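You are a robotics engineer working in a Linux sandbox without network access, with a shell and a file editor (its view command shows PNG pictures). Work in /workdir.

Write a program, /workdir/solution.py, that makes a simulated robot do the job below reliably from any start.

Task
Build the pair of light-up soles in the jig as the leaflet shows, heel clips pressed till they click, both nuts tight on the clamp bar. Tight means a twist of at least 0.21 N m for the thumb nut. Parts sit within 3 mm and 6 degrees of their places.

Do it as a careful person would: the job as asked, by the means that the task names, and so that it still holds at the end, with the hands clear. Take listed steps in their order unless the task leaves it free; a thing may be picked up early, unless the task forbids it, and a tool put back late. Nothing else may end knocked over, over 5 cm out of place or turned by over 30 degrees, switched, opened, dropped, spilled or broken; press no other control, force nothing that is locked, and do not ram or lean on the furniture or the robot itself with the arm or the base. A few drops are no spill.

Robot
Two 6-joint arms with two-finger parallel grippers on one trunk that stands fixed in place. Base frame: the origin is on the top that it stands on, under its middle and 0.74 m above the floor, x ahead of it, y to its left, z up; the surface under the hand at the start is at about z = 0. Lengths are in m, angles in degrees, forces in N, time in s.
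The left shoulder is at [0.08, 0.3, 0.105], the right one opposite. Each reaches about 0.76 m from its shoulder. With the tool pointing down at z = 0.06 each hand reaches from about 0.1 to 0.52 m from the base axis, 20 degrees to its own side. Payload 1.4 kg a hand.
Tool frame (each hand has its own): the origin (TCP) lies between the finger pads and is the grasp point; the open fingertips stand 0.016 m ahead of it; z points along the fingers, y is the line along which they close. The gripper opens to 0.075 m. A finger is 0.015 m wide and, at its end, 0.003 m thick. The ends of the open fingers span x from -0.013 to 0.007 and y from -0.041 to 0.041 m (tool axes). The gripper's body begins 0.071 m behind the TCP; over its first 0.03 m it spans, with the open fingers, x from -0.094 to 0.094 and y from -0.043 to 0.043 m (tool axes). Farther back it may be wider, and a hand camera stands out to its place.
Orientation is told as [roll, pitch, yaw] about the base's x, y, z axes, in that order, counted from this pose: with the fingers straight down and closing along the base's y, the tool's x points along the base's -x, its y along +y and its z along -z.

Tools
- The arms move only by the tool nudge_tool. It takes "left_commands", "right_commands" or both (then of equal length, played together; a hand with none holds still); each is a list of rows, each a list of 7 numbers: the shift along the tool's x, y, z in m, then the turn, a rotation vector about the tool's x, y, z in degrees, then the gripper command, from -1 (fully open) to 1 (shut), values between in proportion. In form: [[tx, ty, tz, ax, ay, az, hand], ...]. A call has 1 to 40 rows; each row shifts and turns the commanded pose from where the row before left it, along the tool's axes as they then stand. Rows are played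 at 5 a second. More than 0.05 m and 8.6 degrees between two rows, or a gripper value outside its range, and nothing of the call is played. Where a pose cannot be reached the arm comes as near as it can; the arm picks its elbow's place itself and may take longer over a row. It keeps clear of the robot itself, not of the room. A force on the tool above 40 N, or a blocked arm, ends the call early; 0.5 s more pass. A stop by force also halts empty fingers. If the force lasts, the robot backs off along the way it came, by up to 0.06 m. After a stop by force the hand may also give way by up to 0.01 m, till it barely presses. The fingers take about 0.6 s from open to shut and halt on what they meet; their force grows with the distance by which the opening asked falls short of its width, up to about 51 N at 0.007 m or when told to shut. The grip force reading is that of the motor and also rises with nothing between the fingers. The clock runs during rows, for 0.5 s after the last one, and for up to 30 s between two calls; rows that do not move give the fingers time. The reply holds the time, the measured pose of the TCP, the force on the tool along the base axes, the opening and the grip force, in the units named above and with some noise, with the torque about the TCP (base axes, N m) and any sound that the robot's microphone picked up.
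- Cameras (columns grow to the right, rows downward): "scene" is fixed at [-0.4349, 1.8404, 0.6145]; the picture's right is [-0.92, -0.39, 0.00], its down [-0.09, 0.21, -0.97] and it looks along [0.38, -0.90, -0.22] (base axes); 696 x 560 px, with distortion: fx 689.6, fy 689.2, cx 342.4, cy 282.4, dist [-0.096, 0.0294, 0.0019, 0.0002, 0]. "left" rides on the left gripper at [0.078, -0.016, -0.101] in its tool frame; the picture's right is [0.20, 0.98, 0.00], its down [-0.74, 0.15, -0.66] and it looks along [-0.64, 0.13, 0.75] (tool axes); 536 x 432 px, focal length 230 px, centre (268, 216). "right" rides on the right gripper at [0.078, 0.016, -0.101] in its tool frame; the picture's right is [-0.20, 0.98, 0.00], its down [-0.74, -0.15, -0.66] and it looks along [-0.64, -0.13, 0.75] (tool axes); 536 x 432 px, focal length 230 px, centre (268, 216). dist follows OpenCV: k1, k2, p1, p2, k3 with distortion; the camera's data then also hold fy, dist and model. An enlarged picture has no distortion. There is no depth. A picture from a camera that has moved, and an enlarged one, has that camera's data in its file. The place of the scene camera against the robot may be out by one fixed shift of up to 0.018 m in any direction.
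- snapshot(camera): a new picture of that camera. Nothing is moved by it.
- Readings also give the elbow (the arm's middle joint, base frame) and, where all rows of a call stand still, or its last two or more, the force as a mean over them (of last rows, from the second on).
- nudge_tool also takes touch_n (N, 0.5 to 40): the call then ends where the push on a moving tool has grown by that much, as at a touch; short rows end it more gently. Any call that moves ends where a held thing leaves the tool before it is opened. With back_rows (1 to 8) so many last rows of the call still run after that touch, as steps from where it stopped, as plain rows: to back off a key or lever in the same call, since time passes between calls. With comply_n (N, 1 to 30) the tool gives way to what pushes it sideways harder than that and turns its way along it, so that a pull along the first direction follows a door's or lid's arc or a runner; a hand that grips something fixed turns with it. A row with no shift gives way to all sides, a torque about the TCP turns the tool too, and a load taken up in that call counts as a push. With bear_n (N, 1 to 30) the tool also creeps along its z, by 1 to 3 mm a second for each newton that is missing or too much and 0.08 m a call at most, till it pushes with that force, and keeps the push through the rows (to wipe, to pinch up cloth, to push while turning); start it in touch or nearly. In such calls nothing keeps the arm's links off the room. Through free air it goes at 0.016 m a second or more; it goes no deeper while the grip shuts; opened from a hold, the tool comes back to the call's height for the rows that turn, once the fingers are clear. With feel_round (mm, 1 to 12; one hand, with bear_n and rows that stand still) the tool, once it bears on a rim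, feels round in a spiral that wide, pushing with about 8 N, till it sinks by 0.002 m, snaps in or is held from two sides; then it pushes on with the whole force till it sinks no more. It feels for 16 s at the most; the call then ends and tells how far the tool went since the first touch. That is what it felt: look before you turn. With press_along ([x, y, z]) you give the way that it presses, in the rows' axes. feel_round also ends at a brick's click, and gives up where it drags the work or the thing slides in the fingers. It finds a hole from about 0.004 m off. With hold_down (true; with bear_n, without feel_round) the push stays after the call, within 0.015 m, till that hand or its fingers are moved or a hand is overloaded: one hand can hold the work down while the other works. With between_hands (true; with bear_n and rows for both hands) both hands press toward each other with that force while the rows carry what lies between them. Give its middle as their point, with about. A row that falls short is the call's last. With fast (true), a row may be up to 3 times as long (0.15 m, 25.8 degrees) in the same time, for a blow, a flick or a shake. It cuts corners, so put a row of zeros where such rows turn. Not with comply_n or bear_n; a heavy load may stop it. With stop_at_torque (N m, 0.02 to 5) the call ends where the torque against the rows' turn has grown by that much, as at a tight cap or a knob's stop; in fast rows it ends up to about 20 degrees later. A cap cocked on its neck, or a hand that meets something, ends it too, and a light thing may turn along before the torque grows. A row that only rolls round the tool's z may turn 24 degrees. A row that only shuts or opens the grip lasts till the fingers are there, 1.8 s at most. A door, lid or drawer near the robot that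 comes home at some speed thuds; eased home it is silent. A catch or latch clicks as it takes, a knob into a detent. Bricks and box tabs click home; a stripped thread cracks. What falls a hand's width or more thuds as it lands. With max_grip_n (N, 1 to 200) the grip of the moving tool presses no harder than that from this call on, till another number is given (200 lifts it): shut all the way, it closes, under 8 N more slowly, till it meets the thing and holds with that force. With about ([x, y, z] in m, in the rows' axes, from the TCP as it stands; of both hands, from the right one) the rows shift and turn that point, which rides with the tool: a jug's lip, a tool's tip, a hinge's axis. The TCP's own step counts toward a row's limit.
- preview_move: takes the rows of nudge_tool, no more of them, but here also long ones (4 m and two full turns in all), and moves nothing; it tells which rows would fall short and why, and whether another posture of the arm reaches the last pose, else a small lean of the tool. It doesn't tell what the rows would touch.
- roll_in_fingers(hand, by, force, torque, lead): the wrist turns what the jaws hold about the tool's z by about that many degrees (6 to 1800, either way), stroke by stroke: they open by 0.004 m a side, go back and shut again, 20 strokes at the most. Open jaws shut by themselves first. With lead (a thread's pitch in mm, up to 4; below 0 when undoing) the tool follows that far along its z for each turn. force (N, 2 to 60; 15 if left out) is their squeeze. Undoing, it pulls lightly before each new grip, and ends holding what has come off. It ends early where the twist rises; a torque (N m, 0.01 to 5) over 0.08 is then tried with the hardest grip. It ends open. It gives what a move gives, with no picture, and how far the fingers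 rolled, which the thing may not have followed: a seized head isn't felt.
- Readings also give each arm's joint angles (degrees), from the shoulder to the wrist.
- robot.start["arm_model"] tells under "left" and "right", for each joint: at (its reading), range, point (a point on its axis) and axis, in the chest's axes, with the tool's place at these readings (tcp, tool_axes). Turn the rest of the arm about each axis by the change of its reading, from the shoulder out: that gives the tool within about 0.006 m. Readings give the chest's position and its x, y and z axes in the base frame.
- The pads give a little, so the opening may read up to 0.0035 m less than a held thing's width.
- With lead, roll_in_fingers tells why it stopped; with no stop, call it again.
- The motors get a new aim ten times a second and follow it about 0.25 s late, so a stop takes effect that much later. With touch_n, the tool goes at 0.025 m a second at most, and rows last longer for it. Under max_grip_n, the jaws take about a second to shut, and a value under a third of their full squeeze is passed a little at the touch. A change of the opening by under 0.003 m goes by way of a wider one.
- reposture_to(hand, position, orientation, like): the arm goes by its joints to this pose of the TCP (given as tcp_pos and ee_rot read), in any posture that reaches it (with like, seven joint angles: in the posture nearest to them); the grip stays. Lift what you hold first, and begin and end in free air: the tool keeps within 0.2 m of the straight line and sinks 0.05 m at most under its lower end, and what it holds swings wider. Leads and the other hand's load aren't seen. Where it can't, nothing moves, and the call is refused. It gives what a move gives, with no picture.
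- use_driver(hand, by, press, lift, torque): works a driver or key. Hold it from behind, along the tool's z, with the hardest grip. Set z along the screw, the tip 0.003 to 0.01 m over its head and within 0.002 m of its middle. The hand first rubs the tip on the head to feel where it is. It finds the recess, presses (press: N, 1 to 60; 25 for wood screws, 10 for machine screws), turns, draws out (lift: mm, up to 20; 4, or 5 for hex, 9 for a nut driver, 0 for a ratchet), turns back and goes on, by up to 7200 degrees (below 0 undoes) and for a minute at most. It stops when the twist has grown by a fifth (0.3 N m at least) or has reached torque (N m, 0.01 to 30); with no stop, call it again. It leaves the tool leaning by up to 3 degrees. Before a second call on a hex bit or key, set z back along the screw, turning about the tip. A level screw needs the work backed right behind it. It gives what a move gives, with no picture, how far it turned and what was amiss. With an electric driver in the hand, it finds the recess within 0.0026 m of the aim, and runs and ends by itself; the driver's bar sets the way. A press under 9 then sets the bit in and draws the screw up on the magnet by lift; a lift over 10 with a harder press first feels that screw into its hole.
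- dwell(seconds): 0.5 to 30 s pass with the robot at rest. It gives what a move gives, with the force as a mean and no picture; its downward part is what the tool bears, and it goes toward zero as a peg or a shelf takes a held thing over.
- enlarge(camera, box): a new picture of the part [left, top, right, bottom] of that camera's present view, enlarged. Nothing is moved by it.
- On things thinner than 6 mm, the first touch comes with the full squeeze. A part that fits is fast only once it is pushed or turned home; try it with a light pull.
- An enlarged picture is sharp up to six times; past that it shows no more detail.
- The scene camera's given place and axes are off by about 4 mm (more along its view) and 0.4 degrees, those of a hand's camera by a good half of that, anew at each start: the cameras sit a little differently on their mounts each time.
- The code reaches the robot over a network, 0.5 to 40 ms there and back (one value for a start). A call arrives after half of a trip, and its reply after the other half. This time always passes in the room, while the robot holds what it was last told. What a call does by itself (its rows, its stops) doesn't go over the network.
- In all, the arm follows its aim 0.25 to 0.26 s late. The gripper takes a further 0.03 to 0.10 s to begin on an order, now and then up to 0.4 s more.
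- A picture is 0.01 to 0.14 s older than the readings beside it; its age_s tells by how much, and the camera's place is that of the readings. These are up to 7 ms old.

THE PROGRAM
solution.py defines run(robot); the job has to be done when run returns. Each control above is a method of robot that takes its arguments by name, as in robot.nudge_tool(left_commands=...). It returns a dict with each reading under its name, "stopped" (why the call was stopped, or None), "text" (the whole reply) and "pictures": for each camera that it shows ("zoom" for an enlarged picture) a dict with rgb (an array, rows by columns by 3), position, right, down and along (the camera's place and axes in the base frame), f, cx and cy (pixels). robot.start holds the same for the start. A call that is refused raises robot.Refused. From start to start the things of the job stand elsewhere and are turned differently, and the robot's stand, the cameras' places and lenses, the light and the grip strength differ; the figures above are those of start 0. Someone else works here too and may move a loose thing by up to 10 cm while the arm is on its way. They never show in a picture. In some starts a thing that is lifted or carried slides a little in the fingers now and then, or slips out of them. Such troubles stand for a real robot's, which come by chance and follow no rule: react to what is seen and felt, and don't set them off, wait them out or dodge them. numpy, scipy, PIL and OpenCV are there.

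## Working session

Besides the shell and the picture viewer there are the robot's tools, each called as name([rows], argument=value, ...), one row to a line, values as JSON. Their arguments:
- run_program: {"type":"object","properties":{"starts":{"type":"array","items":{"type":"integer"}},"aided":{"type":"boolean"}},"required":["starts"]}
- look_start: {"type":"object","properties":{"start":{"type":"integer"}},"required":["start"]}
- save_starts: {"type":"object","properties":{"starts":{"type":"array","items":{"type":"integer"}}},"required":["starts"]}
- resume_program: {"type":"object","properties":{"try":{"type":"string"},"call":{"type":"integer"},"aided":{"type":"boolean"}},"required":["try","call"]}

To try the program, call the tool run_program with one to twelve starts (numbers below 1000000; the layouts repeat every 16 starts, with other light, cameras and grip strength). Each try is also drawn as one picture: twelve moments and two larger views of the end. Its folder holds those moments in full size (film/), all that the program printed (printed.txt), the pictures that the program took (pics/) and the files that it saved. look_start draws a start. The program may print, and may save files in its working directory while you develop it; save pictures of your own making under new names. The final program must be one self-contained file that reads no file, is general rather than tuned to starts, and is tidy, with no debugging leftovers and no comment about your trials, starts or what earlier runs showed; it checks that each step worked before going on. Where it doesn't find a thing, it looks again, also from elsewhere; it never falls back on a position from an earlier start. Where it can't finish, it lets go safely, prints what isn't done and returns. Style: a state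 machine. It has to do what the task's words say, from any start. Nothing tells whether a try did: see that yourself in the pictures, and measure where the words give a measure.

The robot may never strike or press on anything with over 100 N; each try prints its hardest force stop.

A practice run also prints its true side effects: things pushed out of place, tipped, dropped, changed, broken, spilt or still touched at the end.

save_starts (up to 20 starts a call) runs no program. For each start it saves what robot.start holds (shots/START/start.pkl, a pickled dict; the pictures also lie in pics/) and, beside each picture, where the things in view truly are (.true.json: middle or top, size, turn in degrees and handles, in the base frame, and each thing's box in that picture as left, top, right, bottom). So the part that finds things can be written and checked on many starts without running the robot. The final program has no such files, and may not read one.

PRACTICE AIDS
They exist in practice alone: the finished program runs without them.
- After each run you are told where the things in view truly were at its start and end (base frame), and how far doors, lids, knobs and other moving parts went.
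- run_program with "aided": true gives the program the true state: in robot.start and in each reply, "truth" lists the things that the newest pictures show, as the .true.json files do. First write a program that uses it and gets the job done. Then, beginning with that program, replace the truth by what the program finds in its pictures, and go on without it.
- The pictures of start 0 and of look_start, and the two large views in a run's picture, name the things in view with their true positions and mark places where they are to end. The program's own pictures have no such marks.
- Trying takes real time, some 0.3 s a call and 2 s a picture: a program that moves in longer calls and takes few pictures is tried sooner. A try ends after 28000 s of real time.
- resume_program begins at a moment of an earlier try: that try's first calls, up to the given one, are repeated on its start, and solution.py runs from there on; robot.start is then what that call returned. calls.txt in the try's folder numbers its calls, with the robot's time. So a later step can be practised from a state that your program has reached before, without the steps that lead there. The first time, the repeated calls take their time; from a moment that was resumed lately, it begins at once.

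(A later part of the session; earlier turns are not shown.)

```bash
cd /workdir; cat src/c_models.py src/d_arm.py
```

```text
# --------------------------------------------------------------------------- the parts and the jig
# Each shape has its origin under its middle and its x toward the toe; sizes are in millimetres.

SOLE = smooth_loop([
    (-84.0, 0.0), (-83.2, -9.4), (-80.3, -18.3), (-73.7, -24.6), (-65.2, -28.4), (-55.9, -29.5),
    (-46.5, -29.5), (-37.1, -28.8), (-27.7, -28.3), (-18.2, -28.1), (-8.9, -29.0), (0.3, -30.4),
    (9.5, -32.3), (18.7, -34.3), (28.1, -35.7), (37.5, -36.5), (47.0, -36.1), (56.4, -34.7),
    (65.6, -31.6), (73.8, -26.4), (80.1, -18.9), (83.4, -9.6), (83.9, 0.0), (82.1, 9.2),
    (78.2, 17.6), (72.1, 24.6), (64.5, 29.7), (56.0, 33.0), (46.9, 35.3), (37.5, 36.4),
    (28.0, 36.3), (18.5, 35.3), (9.2, 33.7), (0.0, 32.3), (-9.1, 31.1), (-18.2, 30.1),
    (-27.6, 29.5), (-37.1, 29.3), (-46.5, 29.5), (-55.9, 29.4), (-65.1, 28.0), (-73.4, 24.2),
    (-79.7, 18.0), (-83.0, 9.4)], 176)
LETTERS = {
    1: [[(50, 37), (-50, 37), (-50, -37), (-34, -37), (-34, 16), (50, 16)]],
    -1: [[(50, 46), (-50, 46), (-50, 25), (-12, 25), (-12, 1), (-50, -23), (-50, -46), (-8, -19),
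          (-3, -30), (7, -39), (21, -42), (37, -36), (46, -23), (50, -5)],
         [(34, 25), (34, -5), (29, -17), (20, -21), (9, -17), (4, -5), (4, 25)]]}
SLOT = 54.5
PLATE_TOP, POST_TOP, BAR_TOP, STUD_TOP = 12.0, 40.5, 52.3, 66.3
STUD = np.array([35.0, 122.0])
MIDSOLE_TOP = 20.0
POCKETS = {"light module": (-54.8, 32, 28, 3.1), "arch shank": (-12.9, 36, 18, 4.0),
           "gel pad": (40.0, 34, 44, 14.1)}


def add_letter(shape, side, centre, size, z, kind):
    for loop in LETTERS[side]:
        shape.edge(np.array(loop) * size / 100 + centre, z, kind)


def jig_shape():
    plate = rounded_box(209, 289, 0.5, steps=2)
    jig = Shape("slate", plate, PLATE_TOP, spacing=3.0)
    jig.edge(plate, PLATE_TOP - 0.6)
    jig.edge(plate, 0, FOOT)
    jig.solid((plate, 0, PLATE_TOP - 0.6))
    for side, middle, size in ((1, (0.15, 53.55), 32.9), (-1, (0.0, -54.65), 28.2)):
        jig.edge(mirrored(SOLE + [0, SLOT], side), PLATE_TOP + 0.2, LIGHT_PAINT)
        add_letter(jig, side, middle, size, PLATE_TOP + 0.2, LIGHT_PAINT)
        for end in (92, -92):
            jig.edge(circle(8.1, (end, side * 132)), PLATE_TOP + 1.1, LIGHT_PAINT)
        stud = STUD * [1, side]
        jig.edge(circle(22.2, stud), POST_TOP - 0.3, LIGHT_PAINT)
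        jig.solid((circle(22, stud), PLATE_TOP, POST_TOP - 0.3))
        jig.solid((circle(8, stud), POST_TOP, STUD_TOP))
    return jig


def outsole_shape(side):
    outline = mirrored(inset(SOLE, 0.15), side)
    hollow = inset(outline, 2.6)
    outsole = Shape("lilac", outline, 11)
    outsole.edge(outline, 11)
    outsole.edge(outline, 0, FOOT)
    outsole.edge(hollow[::-1], 11)
    outsole.solid((outline, 0, 11), (hollow, 0, 3.2))
    middle, size = ((36.9, -1.05), 21.6) if side > 0 else ((36.85, -0.2), 20.8)
    add_letter(outsole, side, middle, size, 3.35, LIGHT_PAINT)
    return outsole


def midsole_shape(side):
    outline, top = inset(SOLE, 0.12), MIDSOLE_TOP
    front, back = np.arange(45, 132), np.r_[132:176, 0:45]
    rim = inset(outline, 3.05)[front][::-1]
    midsole = Shape("white", mirrored(outline, side), top)
    midsole.edge(mirrored(outline[back], side), top, closed=False)
    midsole.edge(mirrored(outline[front], side), top + 2.9, closed=False)
    midsole.edge(mirrored(rim, side), top + 2.9, closed=False)
    midsole.edge(mirrored(outline, side), 8, FOOT)
    layers = [(outline, 8, top), (inset(outline, 4), 0, top),
              (np.vstack([outline[front], rim]), 8, top + 2.9)]
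    for x, length, width, radius in POCKETS.values():
        pocket = rounded_box(length + 1, width + 1, radius + 0.55, (x, -0.5))
        midsole.edge(mirrored(pocket, side)[::-1], top)
        layers.append((pocket, 0, top - 12))
    midsole.solid(*[(mirrored(loop, side), low, high) for loop, low, high in layers])
    middle, size = ((14.5, -0.67), 10.4) if side > 0 else ((14.55, 0.17), 10.05)
    add_letter(midsole, side, middle, size, top, DARK_PAINT)
    return midsole


def block_shape(colour, outline, height, spacing=1.5):
    block = Shape(colour, outline, height, spacing)
    block.block(outline, 0, height)
    block.solid((outline, 0, height))
    return block


def insole_shape(side):
    insole = block_shape("pink", mirrored(inset(SOLE, 4.4), side), 4.2, 2.0)
    add_letter(insole, side, (-53.8, 6.65), 12, 4.2, DARK_PAINT)
    return insole


def insert_shape(name, colour):
    return block_shape(colour, rounded_box(*POCKETS[name][1:]), 11.5)


def clip_shape():
    half = inset(SOLE, -3.5)[:25] + [67, 0]
    arc = np.vstack([(half[1:] * [1, -1])[::-1], half])
    along = unit(np.gradient(arc, axis=0))
    inward = np.c_[-along[:, 1], along[:, 0]]
    wall, ledge = np.vstack([arc, (arc + 2.75 * inward)[::-1]]), (arc + 5.95 * inward)[::-1]
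    clip = Shape("blue", np.vstack([arc, (arc + 4 * inward)[::-1]]), 18.8, spacing=1.5)
    clip.edge(wall, 18.8)
    clip.edge(arc, 0, FOOT, closed=False)
    clip.wall(wall, 0, 18.8)
    clip.edge(ledge, 6.9, closed=False)
    clip.edge(ledge, 4.6, FOOT, closed=False)
    clip.solid((np.vstack([arc, ledge]), 4.6, 6.9), (wall, 0, 18.8))
    return clip


def bar_shape():
    bar = block_shape("red", rounded_box(276, 27.9, 0.5, steps=2), 11.6, 2.5)
    for end in (1, -1):
        bar.edge(circle(9.3, (end * STUD[1], 0))[::-1], 11.6)
    return bar


def nut_shape():
    rim = circle(29.1, steps=36)
    nut = Shape("brass", rim, 16, spacing=1.0)
    nut.edge(rim, 16, SHINY)
    nut.edge(circle(8.5)[::-1], 16, SHINY)
    nut.edge(rim, 5.3, FOOT)
    nut.wall(rim, 5.3, 16)
    nut.solid((rim, 5.3, 16), (circle(16), 0, 16))
    nut.colour, nut.roughness = "gold", 0.35 * MM
    return nut


def fingers_shape():
    """The outlines that a hand's camera sees of its fingers, wide open, in the grip frame."""
    outer = [(-5.73, 24.43, 67.9), (-5.57, 7.58, 27.17), (-5.47, 2.82, 0.04)]
    inner = [(-5.29, 0.17, -0.25), (5.63, 0.09, 0.08), (18.48, 0.12, 14.33), (45.6, 1.95, 44.45)]
    fingers = Shape("slate", circle(80), 70)
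    for side in (1, -1):
        corners = (np.array(outer + inner) + [0, 37.5, 0]) * [1, side, 1]
        for i, (start, end) in enumerate(zip(corners, corners[1:])):
            inward = (0, 0, 1) if i == 2 else (0, -side if i < 2 else side, 0)
            fingers.line(start, end, inward)
    return fingers


SHAPES = {("jig", 0): jig_shape(), ("heel clip", 0): clip_shape(), ("clamp bar", 0): bar_shape(),
          ("thumb nut", 0): nut_shape(), ("fingers", 0): fingers_shape()}
SHAPES.update({(name, 0): insert_shape(name, colour)
               for name, colour in zip(POCKETS, ("green", "black", "orange"))})
SHAPES.update({(name, side): build(side) for side in (1, -1) for name, build in
               (("outsole", outsole_shape), ("midsole", midsole_shape), ("insole", insole_shape))})


# ---------------------------------------------------------------------------------------- arms
# Poses of a hand are those of its grip frame: the origin lies between the fingertips, z points
# back along the fingers, y is the way they close and x points away from the camera.

GRIP = pose(TOOL_DOWN, (0, 0, 16.3 * MM))
WIDE_OPEN = 75 * MM
JOINTS = [0, 1, 3, 4, 5, 6]
UPRIGHT = np.array([0, 0, 90, 90, 90, 0]) * DEG


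class Linkage:
    """The joints of an arm as the robot describes them."""

    def __init__(self, start, hand):
        model, chest = start["arm_model"][hand], np.array(start["chest position"])
        self.zero = np.array(model["at"])[JOINTS] * DEG
        self.limits = np.array(model["range"])[JOINTS] * DEG
        self.points = np.array(model["point"])[JOINTS] + chest
        self.axes = unit(np.array(model["axis"], float)[JOINTS])
        self.end = pose(nearest_rotation(np.transpose(model["tool_axes"])),
                        np.array(model["tcp"]) + chest) @ GRIP
        self.end, self.points, self.axes = self.chain(UPRIGHT)
        self.zero, self.foot = UPRIGHT, self.points[0] * [1, 1, 0]
        self.senses = np.sign(self.axes[range(6), [2, 1, 1, 1, 0, 2]])
        self.wrist = np.array([self.points[5, 0], self.foot[1], self.points[4, 2]])
        places = np.vstack([self.points[1:4], self.wrist]) - self.foot
        self.shoulder = places[0, 0] + 1j * places[0, 2]
        self.links = np.diff(places[:, 0] + 1j * places[:, 2])

    def chain(self, joints):
        """The grip frame and the joints' points and axes."""
        frame, points, axes = np.eye(4), [], []
        for point, axis, angle in zip(self.points, self.axes, joints - self.zero):
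            points.append(apply(frame, point))
            axes.append(frame[:3, :3] @ axis)
            rotation = turn(axis * angle)
            frame = frame @ pose(rotation, point - rotation @ point)
        return frame @ self.end, np.array(points), np.array(axes)

    def slopes(self, joints, point):
        """How a point of the hand shifts and turns with each joint."""
        _, points, axes = self.chain(joints)
        return np.c_[np.cross(axes, point - points), axes].T

    def solve(self, frames):
        """The joint angles, elbow up, for a frame or a stack of them, and whether they exist."""
        rotation = frames[..., :3, :3] @ self.end[:3, :3].T
        wrist = frames[..., :3, 3] + rotation @ (self.wrist - self.end[:3, 3]) - self.foot
        swing = np.arctan2(wrist[..., 1], wrist[..., 0])
        cos, sin = np.cos(swing)[..., None], np.sin(swing)[..., None]
        ahead = cos * rotation[..., 0, :] + sin * rotation[..., 1, :]
        aside = cos * rotation[..., 1, :] - sin * rotation[..., 0, :]
        pitch = np.arctan2(ahead[..., 2], rotation[..., 2, 2])
        upper, fore, drop = self.links
        span = (np.hypot(wrist[..., 0], wrist[..., 1]) + 1j * wrist[..., 2]
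                - drop * np.exp(-1j * pitch) - self.shoulder)
        bend = (abs(upper) ** 2 + abs(span) ** 2 - abs(fore) ** 2) / (2 * abs(upper) * abs(span))
        rise = np.angle(span) + np.arccos(np.clip(bend, -1, 1))
        shoulder = np.angle(upper) - rise
        elbow = np.angle(fore) - np.angle(span - abs(upper) * np.exp(1j * rise))
        joints = UPRIGHT + self.senses * np.stack([
            swing, shoulder, elbow - shoulder, pitch - elbow,
            -np.arcsin(np.clip(aside[..., 2], -1, 1)), np.arctan2(aside[..., 0], aside[..., 1])], -1)
        return joints, np.abs(bend) < 0.99

    def joints_at(self, frame):
        """As `solve`, refined so that `chain` gives the same frame back."""
        joints = self.solve(frame)[0]
        miss = difference(self.chain(joints)[0], frame)
        return joints + np.linalg.lstsq(self.slopes(joints, frame[:3, 3]), miss, rcond=1e-2)[0]


class Calibration:
    """Learns how far a hand truly is from where the motors say, from things seen lying level.

    The unknowns are six joint offsets, the give of four joints under the arm's weight, the height
    and tilt of the arm's foot, a shift and turn of the hand, and the place and yaw of each
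    landmark: a thing that has not moved between its sightings.
    """
    OFFSETS, GIVE, FOOT, HAND = slice(0, 6), slice(6, 10), slice(10, 13), slice(13, 19)
    PLAY = np.array([0.1, 0.05, 0.05, 0.08, 0.08, 0.08]) * DEG

    def __init__(self, linkage):
        self.linkage, self.landmarks, self.anchor = linkage, [], np.eye(4)
        self.values = np.r_[np.zeros(6), np.array([0.07, 0, 0.65, 0.7]) * DEG,
                            -2 * MM, 0, -0.7 * DEG, np.zeros(6)]
        self.spread = np.diag(np.square(np.r_[
            np.array([0.3, 0.7, 0.8, 3, 2, 2, 0.08, 0.15, 0.15, 0.25]) * DEG,
            3 * MM, 0.5 * DEG, 0.8 * DEG, np.array([1, 1, 1]) * MM, np.full(3, 0.3 * DEG)]))

    def torques(self, joints):
        frame, points, axes = self.linkage.chain(joints)
        masses = np.array([points[2], points[3], apply(frame, [0, 0, 0.106])])
        weights = np.array([[0.7, 0.4, 1], [0, 0.4, 1], [0, 0, 1], [0, 0, 1]])
        levers = weights @ masses - weights.sum(1)[:, None] * points[1:5]
        return np.sum(np.cross(levers, -9.81 * UP) * axes[1:5], 1)

    def errors(self, joints, values):
        return values[self.OFFSETS] + np.r_[0, values[self.GIVE] * self.torques(joints), 0]

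    def ends(self, values):
        """What comes before the first joint and after the last one."""
        foot = pose(None, self.linkage.foot)
        lean = moved(np.eye(4), np.r_[0, 0, values[self.FOOT], 0])
        return self.anchor @ foot @ lean @ inverse(foot), moved(np.eye(4), values[self.HAND])

    def true_frame(self, joints, values=None):
        values = self.values if values is None else values
        before, after = self.ends(values)
        return before @ self.linkage.chain(joints + self.errors(joints, values))[0] @ after

    def joints_for(self, frame):
        """The joint readings at which the hand truly has this pose."""
        before, after = self.ends(self.values)
        joints = self.linkage.joints_at(inverse(before) @ frame @ inverse(after))
        return joints - self.errors(joints - self.values[self.OFFSETS], self.values)

    def room(self, frames):
        """How far the joints, true and as read, stay from their limits at these true poses."""
        before, after = self.ends(self.values)
        joints, reached = self.linkage.solve(inverse(before) @ frames @ inverse(after))
        errors, doubt = self.values[self.OFFSETS], 2 * np.sqrt(np.diag(self.spread)[self.OFFSETS])
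        low = self.linkage.limits[:, 0] + np.maximum(errors + doubt, 0)
        high = self.linkage.limits[:, 1] + np.minimum(errors - doubt, 0)
        return np.where(reached, np.minimum(joints - low, high - joints).min(-1), -np.pi)

    def slopes(self, joints, values, point):
        """How a point of the hand truly shifts and turns with each unknown."""
        point = apply(inverse(self.anchor), point)
        by_joint = self.linkage.slopes(joints + self.errors(joints, values), point)
        frame, level = inverse(self.anchor) @ self.true_frame(joints, values), np.eye(3)[:2]
        return np.c_[by_joint, by_joint[:, 1:5] * self.torques(joints), np.r_[UP, 0, 0, 0],
                     np.c_[np.cross(level, point - self.linkage.foot), level].T,
                     np.r_[frame[:3, :3], np.zeros((3, 3))],
                     np.c_[np.cross(frame[:3, :3].T, point - frame[:3, 3]), frame[:3, :3].T].T,
                     np.zeros((6, 3 * len(self.landmarks)))]

    def slot(self, landmark):
        return self.HAND.stop + 3 * self.landmarks.index(landmark) + np.arange(3)

    def place(self, landmark, height):
        x, y, yaw = self.values[self.slot(landmark)]
        return flat_pose(x, y, height, yaw)

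    def forget(self, landmark):
        if landmark in self.landmarks:
            keep = np.delete(np.arange(len(self.values)), self.slot(landmark))
            self.values, self.spread = self.values[keep], self.spread[np.ix_(keep, keep)]
            self.landmarks.remove(landmark)

    def learn(self, joints, seen, spread, height, landmark):
        """Takes in a thing's pose in the grip frame; False if that does not fit what is known."""
        guess = self.true_frame(joints) @ seen
        if landmark not in self.landmarks:
            self.landmarks.append(landmark)
            self.values = np.r_[self.values, guess[:2, 3], yaw_of(guess)]
            self.spread = block_diag(self.spread, 0.01 * np.eye(3))
        slot = self.slot(landmark)
        axes, play = np.kron(np.eye(2), guess[:3, :3]), self.linkage.slopes(joints, guess[:3, 3])
        noise = (2 * axes @ spread @ axes.T + (play * self.PLAY ** 2) @ play.T
                 + np.diag(np.square([0.3 * MM] * 3 + [0.06 * DEG] * 3)))
        values = self.values
        for _ in range(2):
            frame = self.true_frame(joints, values) @ seen
            x, y, yaw = values[slot]
            yaw = yaw_of(frame) - wrap(yaw_of(frame) - yaw, np.pi)
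            slopes = self.slopes(joints, values, frame[:3, 3])
            slopes[[0, 1, 5], slot] = -1
            miss = difference(flat_pose(x, y, height, yaw), frame)
            surprise = slopes @ (values - self.values) - miss
            weight = np.linalg.inv(slopes @ self.spread @ slopes.T + noise)
            gain = self.spread @ slopes.T @ weight
            values = self.values + gain @ surprise
        if surprise @ weight @ surprise > 35:
            return False
        self.values, self.spread = values, self.spread - gain @ slopes @ self.spread
        return True
```

```bash
cd /workdir; cat src/e_hand.py src/f_scene.py src/g_bench.py
```

```text
class Trouble(Exception):
    """A step did not work out; the state machine decides how to go on."""


def finger_sections(gap):
    """Corners of the slices of both fingers, from the tips back, in the grip frame."""
    slices = [(0, 6, 3), (14, 19, 5.5), (27, 30, 7.6), (68, 70, 26), (80, 80, 30)]
    return [np.array([[(x, side * (gap / MM / 2 + y), z) for x in (-5.8, far) for y in (-1, thick)]
                      for z, far, thick in slices]) * MM for side in (1, -1)]


@functools.lru_cache(maxsize=200)
def hand_points(gap):
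    """Points spread over the outside of a hand and its camera, in the grip frame."""
    points = []
    for slices in finger_sections(gap + 3 * MM):
        slices = np.concatenate([slices, (slices[:, :2] + slices[:, 2:]) / 2], 1)
        points += [low + share * (high - low) for low, high in zip(slices, slices[1:])
                   for share in (0, 0.33, 0.67)]
    body = [(x, y, z) for x in (-10, 25, 60, 98) for y in (-65, -20, 20, 65) for z in (87, 160)]
    camera = [(x, y, z) for x, z in ((-97, 103), (-111, 121)) for y in (-42, -20, 0, 20, 42)]
    return np.vstack(points + [np.array(body + camera) * MM])


def told_pose(shot):
    axes = np.transpose([shot["right"], shot["down"], shot["along"]])
    return pose(nearest_rotation(axes), shot["position"])


class View:
    """Pictures that a hand took from one place."""

    def __init__(self, hand, joints):
        self.hand, self.joints, self.pictures = hand, joints, []

    @property
    def frame(self):
        return self.hand.calibration.true_frame(self.joints)

    @property
    def camera(self):
        return self.frame @ self.hand.mount


class Hand:
    """One arm with its gripper and camera. Poses given to it and by it are true ones."""

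    def __init__(self, robot, name):
        self.robot, self.name, self.side = robot, name, 1 if name == "left" else -1
        self.linkage = Linkage(robot.start, name)
        self.calibration = Calibration(self.linkage)
        self.opening, self.bench = WIDE_OPEN, np.array([80.0, 120.0, 130.0])
        self.load = self.hold = None
        self.read(robot.start)
        self.aim = self.reading
        self.mount = self.told_mount = inverse(self.reading) @ told_pose(robot.start["pictures"][name])

    def read(self, reply):
        angles = Rotation.from_euler("xyz", reply[self.name + "_ee_rot"], degrees=True)
        self.reading = pose(angles.as_matrix() @ TOOL_DOWN, reply[self.name + "_tcp_pos"]) @ GRIP
        self.joints = self.linkage.joints_at(self.reading)
        self.gap = reply[self.name + "_finger_gap"]
        self.force = np.array(reply[self.name + "_ft_force"])
        self.twist = reply[self.name + "_torque"][2]
        self.reply = reply
        return reply

    @property
    def frame(self):
        return self.calibration.true_frame(self.joints)

    @property
    def facing(self):
        """The yaw of the hand when its wrist is not rolled."""
        return self.joints[0] * self.linkage.senses[0]

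    @property
    def foot(self):
        return apply(self.calibration.anchor, self.linkage.foot)

    def heard(self, sound):
        return sound in self.reply["text"]

    def reading_for(self, frame):
        return self.linkage.chain(self.calibration.joints_for(frame))[0]

    def play(self, aims, rest=0, **options):
        """Sends the hand through motor poses in one call and gives the reply."""
        rows = []
        for aim in list(aims) + [aims[-1]] * rest:
            step = GRIP @ inverse(self.aim) @ aim @ inverse(GRIP)
            grip = np.clip(1 - 2 * self.opening / WIDE_OPEN, -1, 1)
            rows.append([float(value) for value in (*step[:3, 3], *turn_vector(step) / DEG, grip)])
            self.aim = aim
        reply = self.read(self.robot.nudge_tool(**{self.name + "_commands": rows}, **options))
        lag = difference(self.aim, self.reading)
        yielded = reply["stopped"] or "bear_n" in options or "comply_n" in options
        if yielded or "out of reach" in reply["text"]:
            self.aim = self.reading
        elif not options:
            self.aim = moved(self.aim, 0.25 * lag)
        return reply

    def follow(self, path, pace, rest):
        """Plays a dense path of motor poses, easing in and out, at `pace` metres a row."""
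        steps = np.array([difference(a, b) for a, b in zip(path, path[1:])])
        lengths = np.maximum(np.linalg.norm(steps[:, :3], axis=1) / pace,
                             np.linalg.norm(steps[:, 3:], axis=1) / min(7 * DEG, pace * 4))
        marks = np.r_[0, np.cumsum(lengths + 1e-9)]
        count = int(marks[-1] * 1.2) + 2
        speeds = np.minimum(np.minimum(np.arange(count), np.arange(count)[::-1]) + 0.7, 2.5)
        speeds = np.ones(count) if count < 14 else speeds
        aims = []
        for mark in np.cumsum(speeds) / speeds.sum() * marks[-1]:
            i = min(np.searchsorted(marks, mark) - 1, len(steps) - 1)
            aims.append(moved(path[i], steps[i] * (mark - marks[i]) / (marks[i + 1] - marks[i])))
        for first in range(0, count, 36):
            reply = self.play(aims[first:first + 36], rest if first + 36 >= count else 0)
            if reply["stopped"]:
                raise Trouble(f"the {self.name} arm was stopped: {reply['stopped']}")
            if "out of reach" in reply["text"]:
                raise Trouble(f"the {self.name} arm fell short of its goal")

    def travel(self, *frames, pace=30 * MM, rest=2):
        """Goes through poses by even turns of the joints."""
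        joints, path = self.linkage.joints_at(self.aim), [self.aim]
        for frame in frames:
            goal = self.calibration.joints_for(frame)
            count = int(np.abs(goal - joints).max() / (4 * DEG)) + 1
            path += [self.linkage.chain(joints + (goal - joints) * (i + 1) / count)[0]
                     for i in range(count)]
            joints = goal
        self.follow(path, pace, rest)

    def slide(self, *frames, pace=12 * MM, rest=1):
        """Goes through poses on straight lines."""
        self.follow([self.aim] + [self.reading_for(frame) for frame in frames], pace, rest)

    def settle(self, frame, level=0.6 * MM, height=0.8 * MM, angle=0.5 * DEG, tries=6):
        """Edges the hand to a pose against the joints' friction."""
        for _ in range(tries):
            miss = difference(self.frame, frame)
            if (np.linalg.norm(miss[:2]) < level and abs(miss[2]) < height
                    and np.linalg.norm(miss[3:]) < angle):
                return
            self.play([moved(self.aim, 0.8 * miss)], rest=1)

    def press(self, force, rows=4, **options):
        """Lets the hand creep along its fingers till it bears on something."""
        for _ in range(4):
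            reply = self.play([self.aim] * rows, bear_n=force, **options)
            if reply["stopped"]:
                raise Trouble(f"the {self.name} arm was stopped: {reply['stopped']}")
            if options or self.force @ self.reading[:3, 2] > 0.5 * force:
                break
        return reply

    def roll_to(self, yaw, centre, step, **options):
        """Rolls about an upright axis, `step` a row. Tells whether the call was stopped."""
        sweep = wrap(yaw - self.facing) - wrap(yaw_of(self.frame) - self.facing)
        shares = np.linspace(1, 0, int(abs(sweep) / step) + 2)[1:37]
        aims = [self.reading_for(flat_pose(*centre, yaw - share * sweep)) for share in shares]
        return bool(self.play(aims, **options)["stopped"])

    def release(self, gap):
        """Takes the weight off the load and lets go of it."""
        self.play([self.aim @ flat_pose(0, 0, 2 * MM)])
        self.open(gap)
        self.load = None

    def open(self, gap):
        self.opening = min(gap, WIDE_OPEN)
        self.play([self.aim] * 2)

    def shut(self, force=200):
        self.opening = 0.0
        self.play([self.aim] * 2, max_grip_n=force)

    def picture(self, shot):
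        picture = Picture(shot, self.bench)
        to_camera = inverse(self.mount)
        for slices in finger_sections(self.gap):
            for low, high in zip(slices, slices[1:]):
                picture.cover(apply(to_camera, np.vstack([low, high])), 0.006)
        body = [(x, y, z) for x in (-14, 100) for y in (-75, 75) for z in (75, 120)]
        picture.cover(apply(to_camera, np.array(body) * MM), 0.01)
        return picture

    def view(self):
        shot = self.robot.snapshot(camera=self.name)["pictures"][self.name]
        colour = bench_colour(shot["rgb"])
        self.bench = self.bench if colour is None else colour
        view = View(self, self.linkage.joints_at(told_pose(shot) @ inverse(self.told_mount)))
        view.pictures.append(self.picture(shot))
        return view

    def enlarge(self, view, points):
        """Adds an enlarged picture of some points to a view that was just taken."""
        wide = view.pictures[0]
        pixels = wide.project(apply(inverse(view.camera), points)).clip(0, wide.size)
        size = wide.size * np.clip(((np.ptp(pixels, axis=0) + 24) / wide.size).max(), 0.2, 1)
        corner = np.clip((pixels.min(0) + pixels.max(0) - size) / 2, 0, wide.size - size)
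        box = [int(value) for value in (*corner, *(corner + size))]
        view.pictures.append(
            self.picture(self.robot.enlarge(camera=self.name, box=box)["pictures"]["zoom"]))

    def find_mount(self, views):
        """Learns where the camera truly sits from where it sees the open fingers."""
        pivot, steps = inverse(self.told_mount), []
        for view in views:
            picture = copy.copy(view.pictures[0])
            picture.free = np.ones_like(picture.free)
            fit = fit_edges([picture], [(SHAPES["fingers", 0], pivot)], pivot,
                            [3 * MM] * 3 + [0.15 * DEG] * 3, 5 * MM)
            steps.append(np.r_[fit.support, fit.step])
        best = sorted(steps, key=lambda step: -step[0])[:max(3, len(steps) // 3)]
        self.mount = inverse(pivot @ moved(np.eye(4), np.median(best, 0)[1:]))

    def polar(self, swing, reach, height, lean=0.0):
        """A pose given from the arm's foot; `swing` counts outward, away from the other arm."""
        return (flat_pose(*self.foot, self.side * swing)
                @ pose(turn([0, -lean, 0]), (reach, 0, height)))

    def within_reach(self, frame):
        """The pose, leant outward and rolled back as little as the joints' limits ask for."""
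        outward = unit((frame[:3, 3] - self.foot) * [1, 1, 0])
        roll = self.linkage.solve(frame)[0][5] * self.linkage.senses[5]
        for rolled in (frame, frame @ flat_pose(0, 0, 0, np.clip(roll, -100 * DEG, 100 * DEG) - roll)):
            leant = np.array([moved(rolled, np.r_[0, 0, 0, np.cross(outward, UP) * lean])
                              for lean in np.arange(0, 50, 2) * DEG])
            reached = self.calibration.room(leant) > 1.5 * DEG
            if reached.any():
                return leant[reached.argmax()]
        raise Trouble(f"the {self.name} arm cannot reach {frame[:3, 3].round(2)}")

    def outline(self):
        """Points on the hand and on what it holds, in the grip frame."""
        points = hand_points(round(max(self.gap, self.opening), 3))
        if self.load is None:
            return points
        edges = self.load.shape.edges[::4, :3] * [MM, MM, 0]
        return np.vstack([points, apply(self.hold, edges)])

    def raised(self, frame, height):
        """The pose drawn back along the fingers till hand and load are at a height."""
        for _ in range(2):
            rise = max(0.0, height - apply(frame, self.outline())[:, 2].min())
            frame = self.within_reach(shifted(frame, frame[:3, 2] * rise / frame[2, 2]))
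        return frame

    def drawn_in(self, frame):
        outward = (frame[:3, 3] - self.foot) * [1, 1, 0]
        return self.within_reach(shifted(frame, unit(outward) * min(0, 0.3 - np.linalg.norm(outward))))

    def swept(self, frames):
        """Points that hand and load pass on the way through some poses."""
        joints = [self.linkage.solve(inverse(self.calibration.anchor) @ frame)[0] for frame in frames]
        path = [self.calibration.anchor @ self.linkage.chain(between)[0]
                for start, end in zip(joints, joints[1:])
                for between in np.linspace(start, end, int(np.abs(end - start).max() / (2 * DEG)) + 2)]
        outline = self.outline()
        return np.vstack([apply(frame, outline) for frame in path])


# ------------------------------------------------------------------------------------ the bench

STAND_TOP = 18 * MM
SOLES = ("outsole", "midsole", "insole")
SYMMETRY = {"light module": np.pi, "arch shank": np.pi, "gel pad": np.pi, "clamp bar": np.pi,
            "thumb nut": 10 * DEG}
COUNTS = {"jig": 1, "outsole": 2, "midsole": 2, "insole": 2, "clamp bar": 1, "light module": 2,
          "arch shank": 2, "gel pad": 2, "heel clip": 2, "thumb nut": 2}
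SIGHTINGS = {"outsole": 3, "midsole": 3, "clamp bar": 2, "jig": 4, "insole": 1, "heel clip": 1,
             "gel pad": 1, "light module": 1, "arch shank": 1, "thumb nut": 1}


class Thing:
    """A part or the jig. Once a part is built in, it has a `base` and a `seat`: its pose on it."""

    def __init__(self, name, side, frame, merit=0.0):
        self.name, self.side, self.frame, self.merit = name, side, frame, merit
        self.shape, self.lies_level = SHAPES[name, side], True
        self.base = self.seat = None

    def corners(self, frame=None):
        outline = self.shape.outline * MM
        points = [np.c_[outline, np.full(len(outline), z)] for z in (0, self.shape.height)]
        return apply(self.frame if frame is None else frame, np.vstack(points))

    def distance(self, point):
        return np.linalg.norm(self.frame[:2, 3] - point[:2])

    def matches(self, other):
        turned = wrap(yaw_of(self.frame) - yaw_of(other.frame), SYMMETRY.get(self.name, 2 * np.pi))
        return (self.name, self.side) == (other.name, other.side) and abs(turned) < 20 * DEG


def sides_of(name):
    return (1, -1) if name in SOLES else (0,)


def level_of(name, frame):
    """The height of what a loose thing lies on."""
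    return STAND_TOP if name == "insole" and frame[2, 3] > STAND_TOP / 2 else 0.0


def shown_share(view, thing):
    points = apply(inverse(view.camera) @ thing.frame, thing.shape.edges[:, :3] * MM)
    return view.pictures[0].shows(view.pictures[0].project(points)).mean()


def measure(view, thing, reach=4 * MM, others=()):
    """Fits a loose thing to a view, starting from its pose; gives the fit and the pose seen."""
    to_camera = inverse(view.camera)
    spread = view.hand.calibration.spread
    tilt = np.clip(2 * np.sqrt(spread[3, 3]), 1.5 * DEG, 4 * DEG)
    start = to_camera @ thing.frame
    fit = fit_edges(view.pictures, [(thing.shape, start)], start,
                    [10 * MM, 10 * MM, tilt * 0.15, tilt, tilt, 8 * DEG], reach,
                    [(other.shape, to_camera @ other.frame) for other in others])
    return fit, view.hand.mount @ fit.frame


def take_in(view, thing, fit, seen):
    """Lets a thing that lies level teach the arm, and notes where it is."""
    calibration, level = view.hand.calibration, level_of(thing.name, view.frame @ seen)
    thing.lies_level = calibration.learn(view.joints, seen, fit.spread, level, thing)
    thing.frame = calibration.place(thing, level) if thing.lies_level else view.frame @ seen
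    thing.merit = fit.support


def recognise(view, name, centre, leeway, level=0.0, sides=None, axis=None):
    """The best sighting (thing, fit, pose seen) of a kind of thing near a point, or None."""
    picture, camera, trials = view.pictures[0], view.camera, []
    period = SYMMETRY.get(name, 2 * np.pi)
    for side in sides or sides_of(name):
        shape = SHAPES[name, side]
        step = np.clip(7 * MM / shape.radius, 3 * DEG, 10 * DEG)
        angles = np.arange(0, period, step)
        if axis is not None:
            angles = angles[np.abs(wrap(angles - axis, np.pi)) < 13 * DEG]
        matches = match_outline(picture, camera, shape, centre, level, leeway, angles)
        score, frame = max(matches, key=lambda match: match[0])
        trials.append((score, side, frame))
        turned = [match for match in matches if abs(wrap(yaw_of(match[1]) - yaw_of(frame))) > 2]
        if turned and (name in SOLES or name == "jig"):
            score, frame = max(turned, key=lambda match: match[0])
            trials.append((score, side, frame))
    sightings = []
    for score, side, frame in trials:
        thing = Thing(name, side, frame)
        if score > 0.25 and shown_share(view, thing) > 0.5:
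            fit, seen = measure(view, thing, 7 * MM if thing.shape.radius > 50 * MM else 3 * MM)
            if 0.45 < fit.support < 0.93:
                thing.frame = flat_pose(*(view.frame @ seen)[:2, 3], level, yaw_of(view.frame @ seen))
                fit, seen = max((fit, seen), measure(view, thing), key=lambda pair: pair[0].support)
            sightings.append((thing, fit, seen))
    best = max(sightings, key=lambda sighting: sighting[1].support, default=None)
    return best if best and best[1].support > 0.7 else None


def candidates(view, name):
    """Where a kind of thing may lie in a view: distance, middle and direction of its length."""
    picture, camera, shape = view.pictures[0], view.camera, SHAPES[name, sides_of(name)[0]]
    height = STAND_TOP * (name == "insole") + shape.height * 0.7
    for pixels, bench_around in blobs(picture, shape.colour):
        points = on_plane(picture, camera, pixels[::1 + len(pixels) // 3000], height)[:, :2]
        centre, size, angle = cv2.minAreaRect(points.astype(np.float32))
        distance = np.linalg.norm(centre - camera[:2, 3])
        fits = 1.1 < max(size) / shape.radius < 2.4 + 20 * MM / shape.radius
        if distance < 0.42 and fits and bench_around > 0.25:
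            slender = name in SOLES + ("clamp bar",) and max(size) > 1.7 * min(size)
            axis = (angle + 90 * (size[1] > size[0])) * DEG if slender else None
            yield distance + 0.2 * (not picture.shows(pixels, 3).all()), np.array(centre), axis


def find_all(views, name, repeats=1):
    """The things of a kind that some views show, each measured in the best few of them."""
    shape, things, tried = SHAPES[name, sides_of(name)[0]], [], []
    near = min(shape.radius + 10 * MM, 35 * MM)
    ranked = [(*candidate, view) for view in views for candidate in candidates(view, name)]
    for _, centre, axis, view in sorted(ranked, key=lambda candidate: candidate[0]):
        tries = [found for place, found in tried if np.linalg.norm(place - centre) < near]
        if sum(tries) >= repeats or len(tries) >= repeats + 3:
            continue
        level = STAND_TOP * (name == "insole")
        sighting = recognise(view, name, centre, max(10 * MM, shape.radius / 2), level, axis=axis)
        tried.append((centre, bool(sighting)))
        if sighting:
            thing, fit, seen = sighting
            thing.frame = view.frame @ seen
            known = next((other for other in things if other.distance(thing.frame[:3, 3]) < near), None)
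            if known is None:
                take_in(view, thing, fit, seen)
                things.append(thing)
            elif known.matches(thing):
                view.hand.calibration.learn(view.joints, seen, fit.spread, level, known)
                known.merit = max(known.merit, fit.support)
            elif fit.support > known.merit:
                take_in(view, thing, fit, seen)
                things[things.index(known)] = thing
    return things


def join_worlds(hand, own, common):
    """Shifts and turns one arm's world so that its things fall on those the other arm saw."""
    pairs = [(thing, other) for thing in own for other in common
             if thing.matches(other) and thing.distance(other.frame[:3, 3]) < 50 * MM
             and thing.lies_level and other.lies_level]
    if len(pairs) < 2:
        return
    source, goal = (np.array([complex(*pair[k].frame[:2, 3]) for pair in pairs]) for k in (0, 1))
    weights = np.ones(len(pairs))
    for _ in range(5):
        start, end = np.average(source, weights=weights), np.average(goal, weights=weights)
        spin = unit_phase(np.sum(weights * (goal - end) * np.conj(source - start)) + 0.003)
        weights = 1 / (1 + (np.abs(end + spin * (source - start) - goal) / (3 * MM)) ** 2)
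    shift = end - spin * start
    hand.calibration.anchor = flat_pose(shift.real, shift.imag, 0, np.angle(spin))
    for thing in own:
        thing.frame = hand.calibration.anchor @ thing.frame


def unit_phase(number):
    return number / abs(number)


class Bench:
    """The things of the job and a height map of what else stands on the bench."""
    CELL, CORNER, CELLS = 3 * MM, np.array([-0.05, -1.05]), (310, 700)
    CLUTTER, LEAFLET_SLOPE, LEAFLET_TOP = 50 * MM, 1.5, 0.26

    def __init__(self, things, views):
        self.things = things
        self.jig = next(thing for thing in things if thing.name == "jig")
        grid = self.CORNER + np.stack(np.indices(self.CELLS), -1) * self.CELL
        hidden = np.ones(self.CELLS, np.uint8)
        for view in views:
            picture = view.pictures[0]
            points = apply(inverse(view.camera), np.dstack([grid, np.zeros(self.CELLS)]))
            pixels = picture.project(points).clip(-99, 9000).astype(np.float32)
            bare = cv2.erode(picture.bare & picture.free, np.ones((3, 3)))
            close = (points[..., 2] > 0.03) & (np.linalg.norm(points, axis=2) < 0.55)
            hidden[close & (cv2.remap(bare, pixels, None, cv2.INTER_NEAREST) > 0)] = 0
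        for thing in things:
            self.paint(hidden, thing.corners(), 0, margin=12 * MM)
        hidden = cv2.morphologyEx(hidden, cv2.MORPH_OPEN, np.ones((3, 3)))
        self.fixed = hidden.astype(np.float32) * self.CLUTTER
        behind = grid - self.jig.frame[:2, 3]
        sheet = cv2.morphologyEx(hidden, cv2.MORPH_OPEN, np.ones((21, 21)))
        sheet = cv2.dilate(sheet, np.ones((13, 13))) & hidden
        sheet &= (behind[..., 0] > 0.1) & (np.abs(behind[..., 1]) < 0.35)
        depth = np.cumsum(np.maximum.accumulate(sheet), 0) * self.CELL
        slope = np.minimum(depth * self.LEAFLET_SLOPE + 4 * MM, self.LEAFLET_TOP)
        self.fixed = np.where(depth > 0, slope, self.fixed).astype(np.float32)
        for thing in things:
            if level_of(thing.name, thing.frame) > 0:
                self.paint(self.fixed, thing.corners(), STAND_TOP - 3 * MM, margin=6 * MM)

    def paint(self, chart, points, value, margin=0.0):
        cells = (points[:, 1::-1] - self.CORNER[::-1]) / self.CELL
        hull = cv2.convexHull(cells.round().astype(np.int32))
        cv2.fillConvexPoly(chart, hull, float(value))
        cv2.polylines(chart, [hull], True, float(value), max(1, int(2 * margin / self.CELL)))

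    def heights(self, without=None):
        """How high things stand over each cell."""
        chart, slabs = self.fixed.copy(), []
        for thing in self.things:
            if thing is not without:
                slabs += [apply(thing.frame, np.c_[loop, np.full(len(loop), top)] * MM)
                          for loop, _, top in thing.shape.layers]
        for slab in sorted(slabs, key=lambda slab: slab[:, 2].max()):
            self.paint(chart, slab, slab[:, 2].max())
        return np.maximum(chart, self.fixed)

    def look_up(self, chart, points):
        cells = ((points[..., :2] - self.CORNER) / self.CELL).round().astype(int)
        cells = cells.clip(0, np.array(self.CELLS) - 1)
        return chart[cells[..., 0], cells[..., 1]]

    def headroom(self, chart, points):
        """How far the lowest of some points stays above what stands under it."""
        return (points[..., 2] - self.look_up(chart, points)).min(-1)

    def elbow_room(self, chart):
        """For each cell the distance to the nearest one that is not bare bench."""
        return cv2.distanceTransform((chart <= 0).astype(np.uint8), cv2.DIST_L2, 3) * self.CELL
```

```bash
cd /workdir; cat src/h_plan.py
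```

```text
# -------------------------------------------------------------------------------------- grasps

BAR_GRIP = 56.0


class Grasp:
    """A way to hold a part: the grip frame in the part's frame.

    A `fine` grasp is good for fitting the part; the others serve only to bring it nearer.
    """

    def __init__(self, place, yaw, lean, width, fine, cost):
        x, y, height = place
        if height > 0:
            height = max(height, 2.5 + 5.5 * abs(np.sin(lean)))
        self.frame = flat_pose(x * MM, y * MM, height * MM, yaw) @ pose(turn([0, -lean, 0]))
        self.width, self.fine = width * MM, fine
        self.cost = cost + (lean / (12 * DEG)) ** 2 + 2 * (lean != 0)


def off_bench(frame):
    """A pose of the hand, raised if need be so that the fingertips clear the bench."""
    lowest = frame[2, 3] - 6 * MM * abs(frame[2, 0])
    return shifted(frame, max(0.0, 0.6 * MM - lowest) * UP)


def breadth(outline, yaw, offset=0.0):
    """Where fingers that close across `yaw`, `offset` off the middle, meet an outline."""
    ends = np.vstack([outline, outline[:1]]) @ turn([0, 0, yaw])[:2, :2]
    dense = np.vstack([np.linspace(a, b, int(np.linalg.norm(b - a)) + 2) for a, b in zip(ends, ends[1:])])
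    across = dense[np.abs(dense[:, 0] - offset) < 5.5, 1]
    return turn([0, 0, yaw])[:2, :2] @ [offset, (across.max() + across.min()) / 2], np.ptp(across)


def grasps_of(name, side):
    outline, grasps = SHAPES[name, side].outline, []

    def add(point, height, yaw, width, fine, cost, steepest):
        for lean in np.r_[0, -10, 8:steepest + 1:4] * DEG:
            grasps.append(Grasp((*point, height), yaw, lean, width, fine and lean == 0, cost))

    if name in SOLES:
        height = {"outsole": 3.0, "midsole": 10.0, "insole": -1.0}[name]
        point, width = breadth(outline, 0, -18)
        for yaw in (0, np.pi):
            add(point, height, yaw, width, True, 0, 28)
    elif name == "clamp bar":
        for yaw in (0, np.pi):
            add((-BAR_GRIP * np.cos(yaw), 0), 3.0, yaw, breadth(outline, 0)[1], True, 0, 20)
            add((0, 0), 3.0, yaw, breadth(outline, 0)[1], False, 0, 20)
    elif name == "heel clip":
        point, width = breadth(outline, 0, 12)
        for yaw in (0, np.pi):
            add(point, 7.0, yaw, width, True, 0, 48)
        wall = outline[:len(outline) // 2]
        for at, along in list(zip(wall, unit(np.gradient(wall, axis=0))))[6:-5:3]:
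            middle = at + 1.4 * np.array([-along[1], along[0]])
            for way in (1, -1):
                add(middle, 11.0, np.arctan2(*way * along[::-1]), 2.8, False, 3, 48)
    else:
        for yaw in np.arange(0, 360, 10) * DEG:
            askew = 0 if name == "thumb nut" else abs(wrap(yaw, np.pi / 2)) / DEG
            width = breadth(outline, yaw)[1]
            add((0, 0), 5.5, yaw, width, askew < 1, (askew > 1) * 2 + askew / 6 + width / 10, 48)
    return grasps


GRASPS = {key: grasps_of(*key) for key in SHAPES if key[0] not in ("jig", "fingers")}


class Move:
    """One hand takes a part with a grasp and puts it at `goal`: its seat or a spot on the bench."""

    def __init__(self, hand, thing, grasp, gap, cost):
        self.hand, self.thing, self.grasp, self.gap, self.cost = hand, thing, grasp, gap, cost
        self.goal = self.base = self.seat = None
        self.final = False


class Planner:
    """Chooses the hand, the grasp and, where one move is not enough, a spot to set a part down."""
    BACK_OFF = pose(None, (0, 0, 18 * MM))

    def __init__(self, bench, hands, main):
        self.bench, self.hands, self.main = bench, hands, main

    def room(self, hand, frames):
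        room = hand.calibration.room
        return np.minimum(room(frames), room(frames @ self.BACK_OFF))

    def free_gap(self, chart, frame, width):
        """How wide the fingers may open at a pose without the hand touching anything; or None."""
        for spare in (18 * MM, 12 * MM, 8 * MM):
            gap = min(width + spare, WIDE_OPEN)
            points = hand_points(gap)
            points = np.vstack([points, points + [0, 0, 25 * MM], points + [0, 0, 50 * MM]])
            if self.bench.headroom(chart, apply(off_bench(frame), points)) > 0:
                return gap
        return None

    def picks(self, hand, thing, chart, grasps):
        """The moves that can begin with one of these grasps, the easiest first."""
        frames = thing.frame @ np.array([grasp.frame for grasp in grasps])
        moves = []
        for grasp, frame, room in zip(grasps, frames, self.room(hand, frames)):
            if room > 1 * DEG:
                gap = self.free_gap(chart, frame, grasp.width)
                if gap:
                    tight = max(0, 16 - (gap - grasp.width) / MM) / 2 + max(0, 4 - room / DEG)
                    moves.append(Move(hand, thing, grasp, gap, grasp.cost + tight))
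        return sorted(moves, key=lambda move: move.cost)

    def fitting_grasps(self, thing, seat):
        """The fine grasps with which the main hand can put a part on its seat, and in what pose."""
        period, options = SYMMETRY.get(thing.name, 2 * np.pi), []
        goals = np.array([seat @ flat_pose(0, 0, 0, yaw) for yaw in np.arange(0, 6.28, period)])
        for grasp in GRASPS[thing.name, thing.side]:
            if grasp.fine:
                frames = goals @ grasp.frame
                roll = np.abs(self.main.linkage.solve(frames)[0][:, 5])
                strain = np.where(self.room(self.main, frames) > 0, roll, np.inf)
                if strain.min() < 112 * DEG:
                    options.append((grasp, goals[strain.argmin()]))
        return options

    def spots(self, thing, chart):
        """Poses on bare bench where a part has room, with what speaks against each."""
        space = self.bench.elbow_room(chart)
        centres = np.stack(np.meshgrid(np.arange(0.14, 0.56, 0.016), np.arange(-0.7, 0.71, 0.016)), -1)
        centres = centres[self.bench.look_up(space, centres) > 22 * MM]
        outline = cv2.convexHull((thing.shape.outline * MM).astype(np.float32))[:, 0]
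        outline = outline[::1 + len(outline) // 24]
        frames, costs = [], []
        for yaw in np.arange(0, 2 * np.pi, 15 * DEG):
            frame = flat_pose(0, 0, 0, yaw)
            spare = self.bench.look_up(space, centres[:, None] + outline @ frame[:2, :2].T).min(1)
            fits = spare > 8 * MM
            frames.append(np.tile(frame, (fits.sum(), 1, 1)))
            frames[-1][:, :2, 3] = centres[fits]
            costs.append(np.maximum(0, 30 - spare[fits] / MM) / 5)
        return np.concatenate(frames), np.concatenate(costs)

    def plan(self, thing, seat):
        chart = self.bench.heights(without=thing)
        options = self.fitting_grasps(thing, seat)
        if not options:
            raise Trouble(f"no hand reaches the place of the {thing.name}")
        direct = self.picks(self.main, thing, chart, [grasp for grasp, _ in options])
        if direct:
            direct[0].goal, direct[0].final = dict(options)[direct[0].grasp], True
            return direct[0]
        spots, costs = self.spots(thing, chart)
        onward = [grasp for grasp, _ in options][::1 + len(options) // 5]
        rooms = np.array([self.room(self.main, spots @ grasp.frame) for grasp in onward])
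        handy = (rooms > 5 * DEG).any(0)
        middle = np.array([self.bench.jig.frame[0, 3], 0.25 * self.main.foot[1]])
        costs = costs + 100 * ~handy + np.linalg.norm(spots[:, :2, 3] - middle, axis=1) * (6 + 60 * ~handy)
        choices = []
        for hand in self.hands:
            moves = self.picks(hand, thing, chart, GRASPS[thing.name, thing.side])
            for move in moves[:6] + moves[6:40:4]:
                reached = np.flatnonzero(self.room(hand, spots @ move.grasp.frame) > 4 * DEG)
                for i in reached[np.argsort(costs[reached])][:600:3]:
                    if self.free_gap(chart, spots[i] @ move.grasp.frame, move.grasp.width) and (
                            not handy[i] or any(
                                room > 5 * DEG and self.free_gap(chart, spots[i] @ grasp.frame, grasp.width)
                                for grasp, room in zip(onward, rooms[:, i]))):
                        move.goal, move.cost = spots[i], move.cost + costs[i]
                        choices.append(move)
                        break
        if not choices:
            raise Trouble(f"no hand can take the {thing.name} from where it lies")
        return min(choices, key=lambda move: move.cost)
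```

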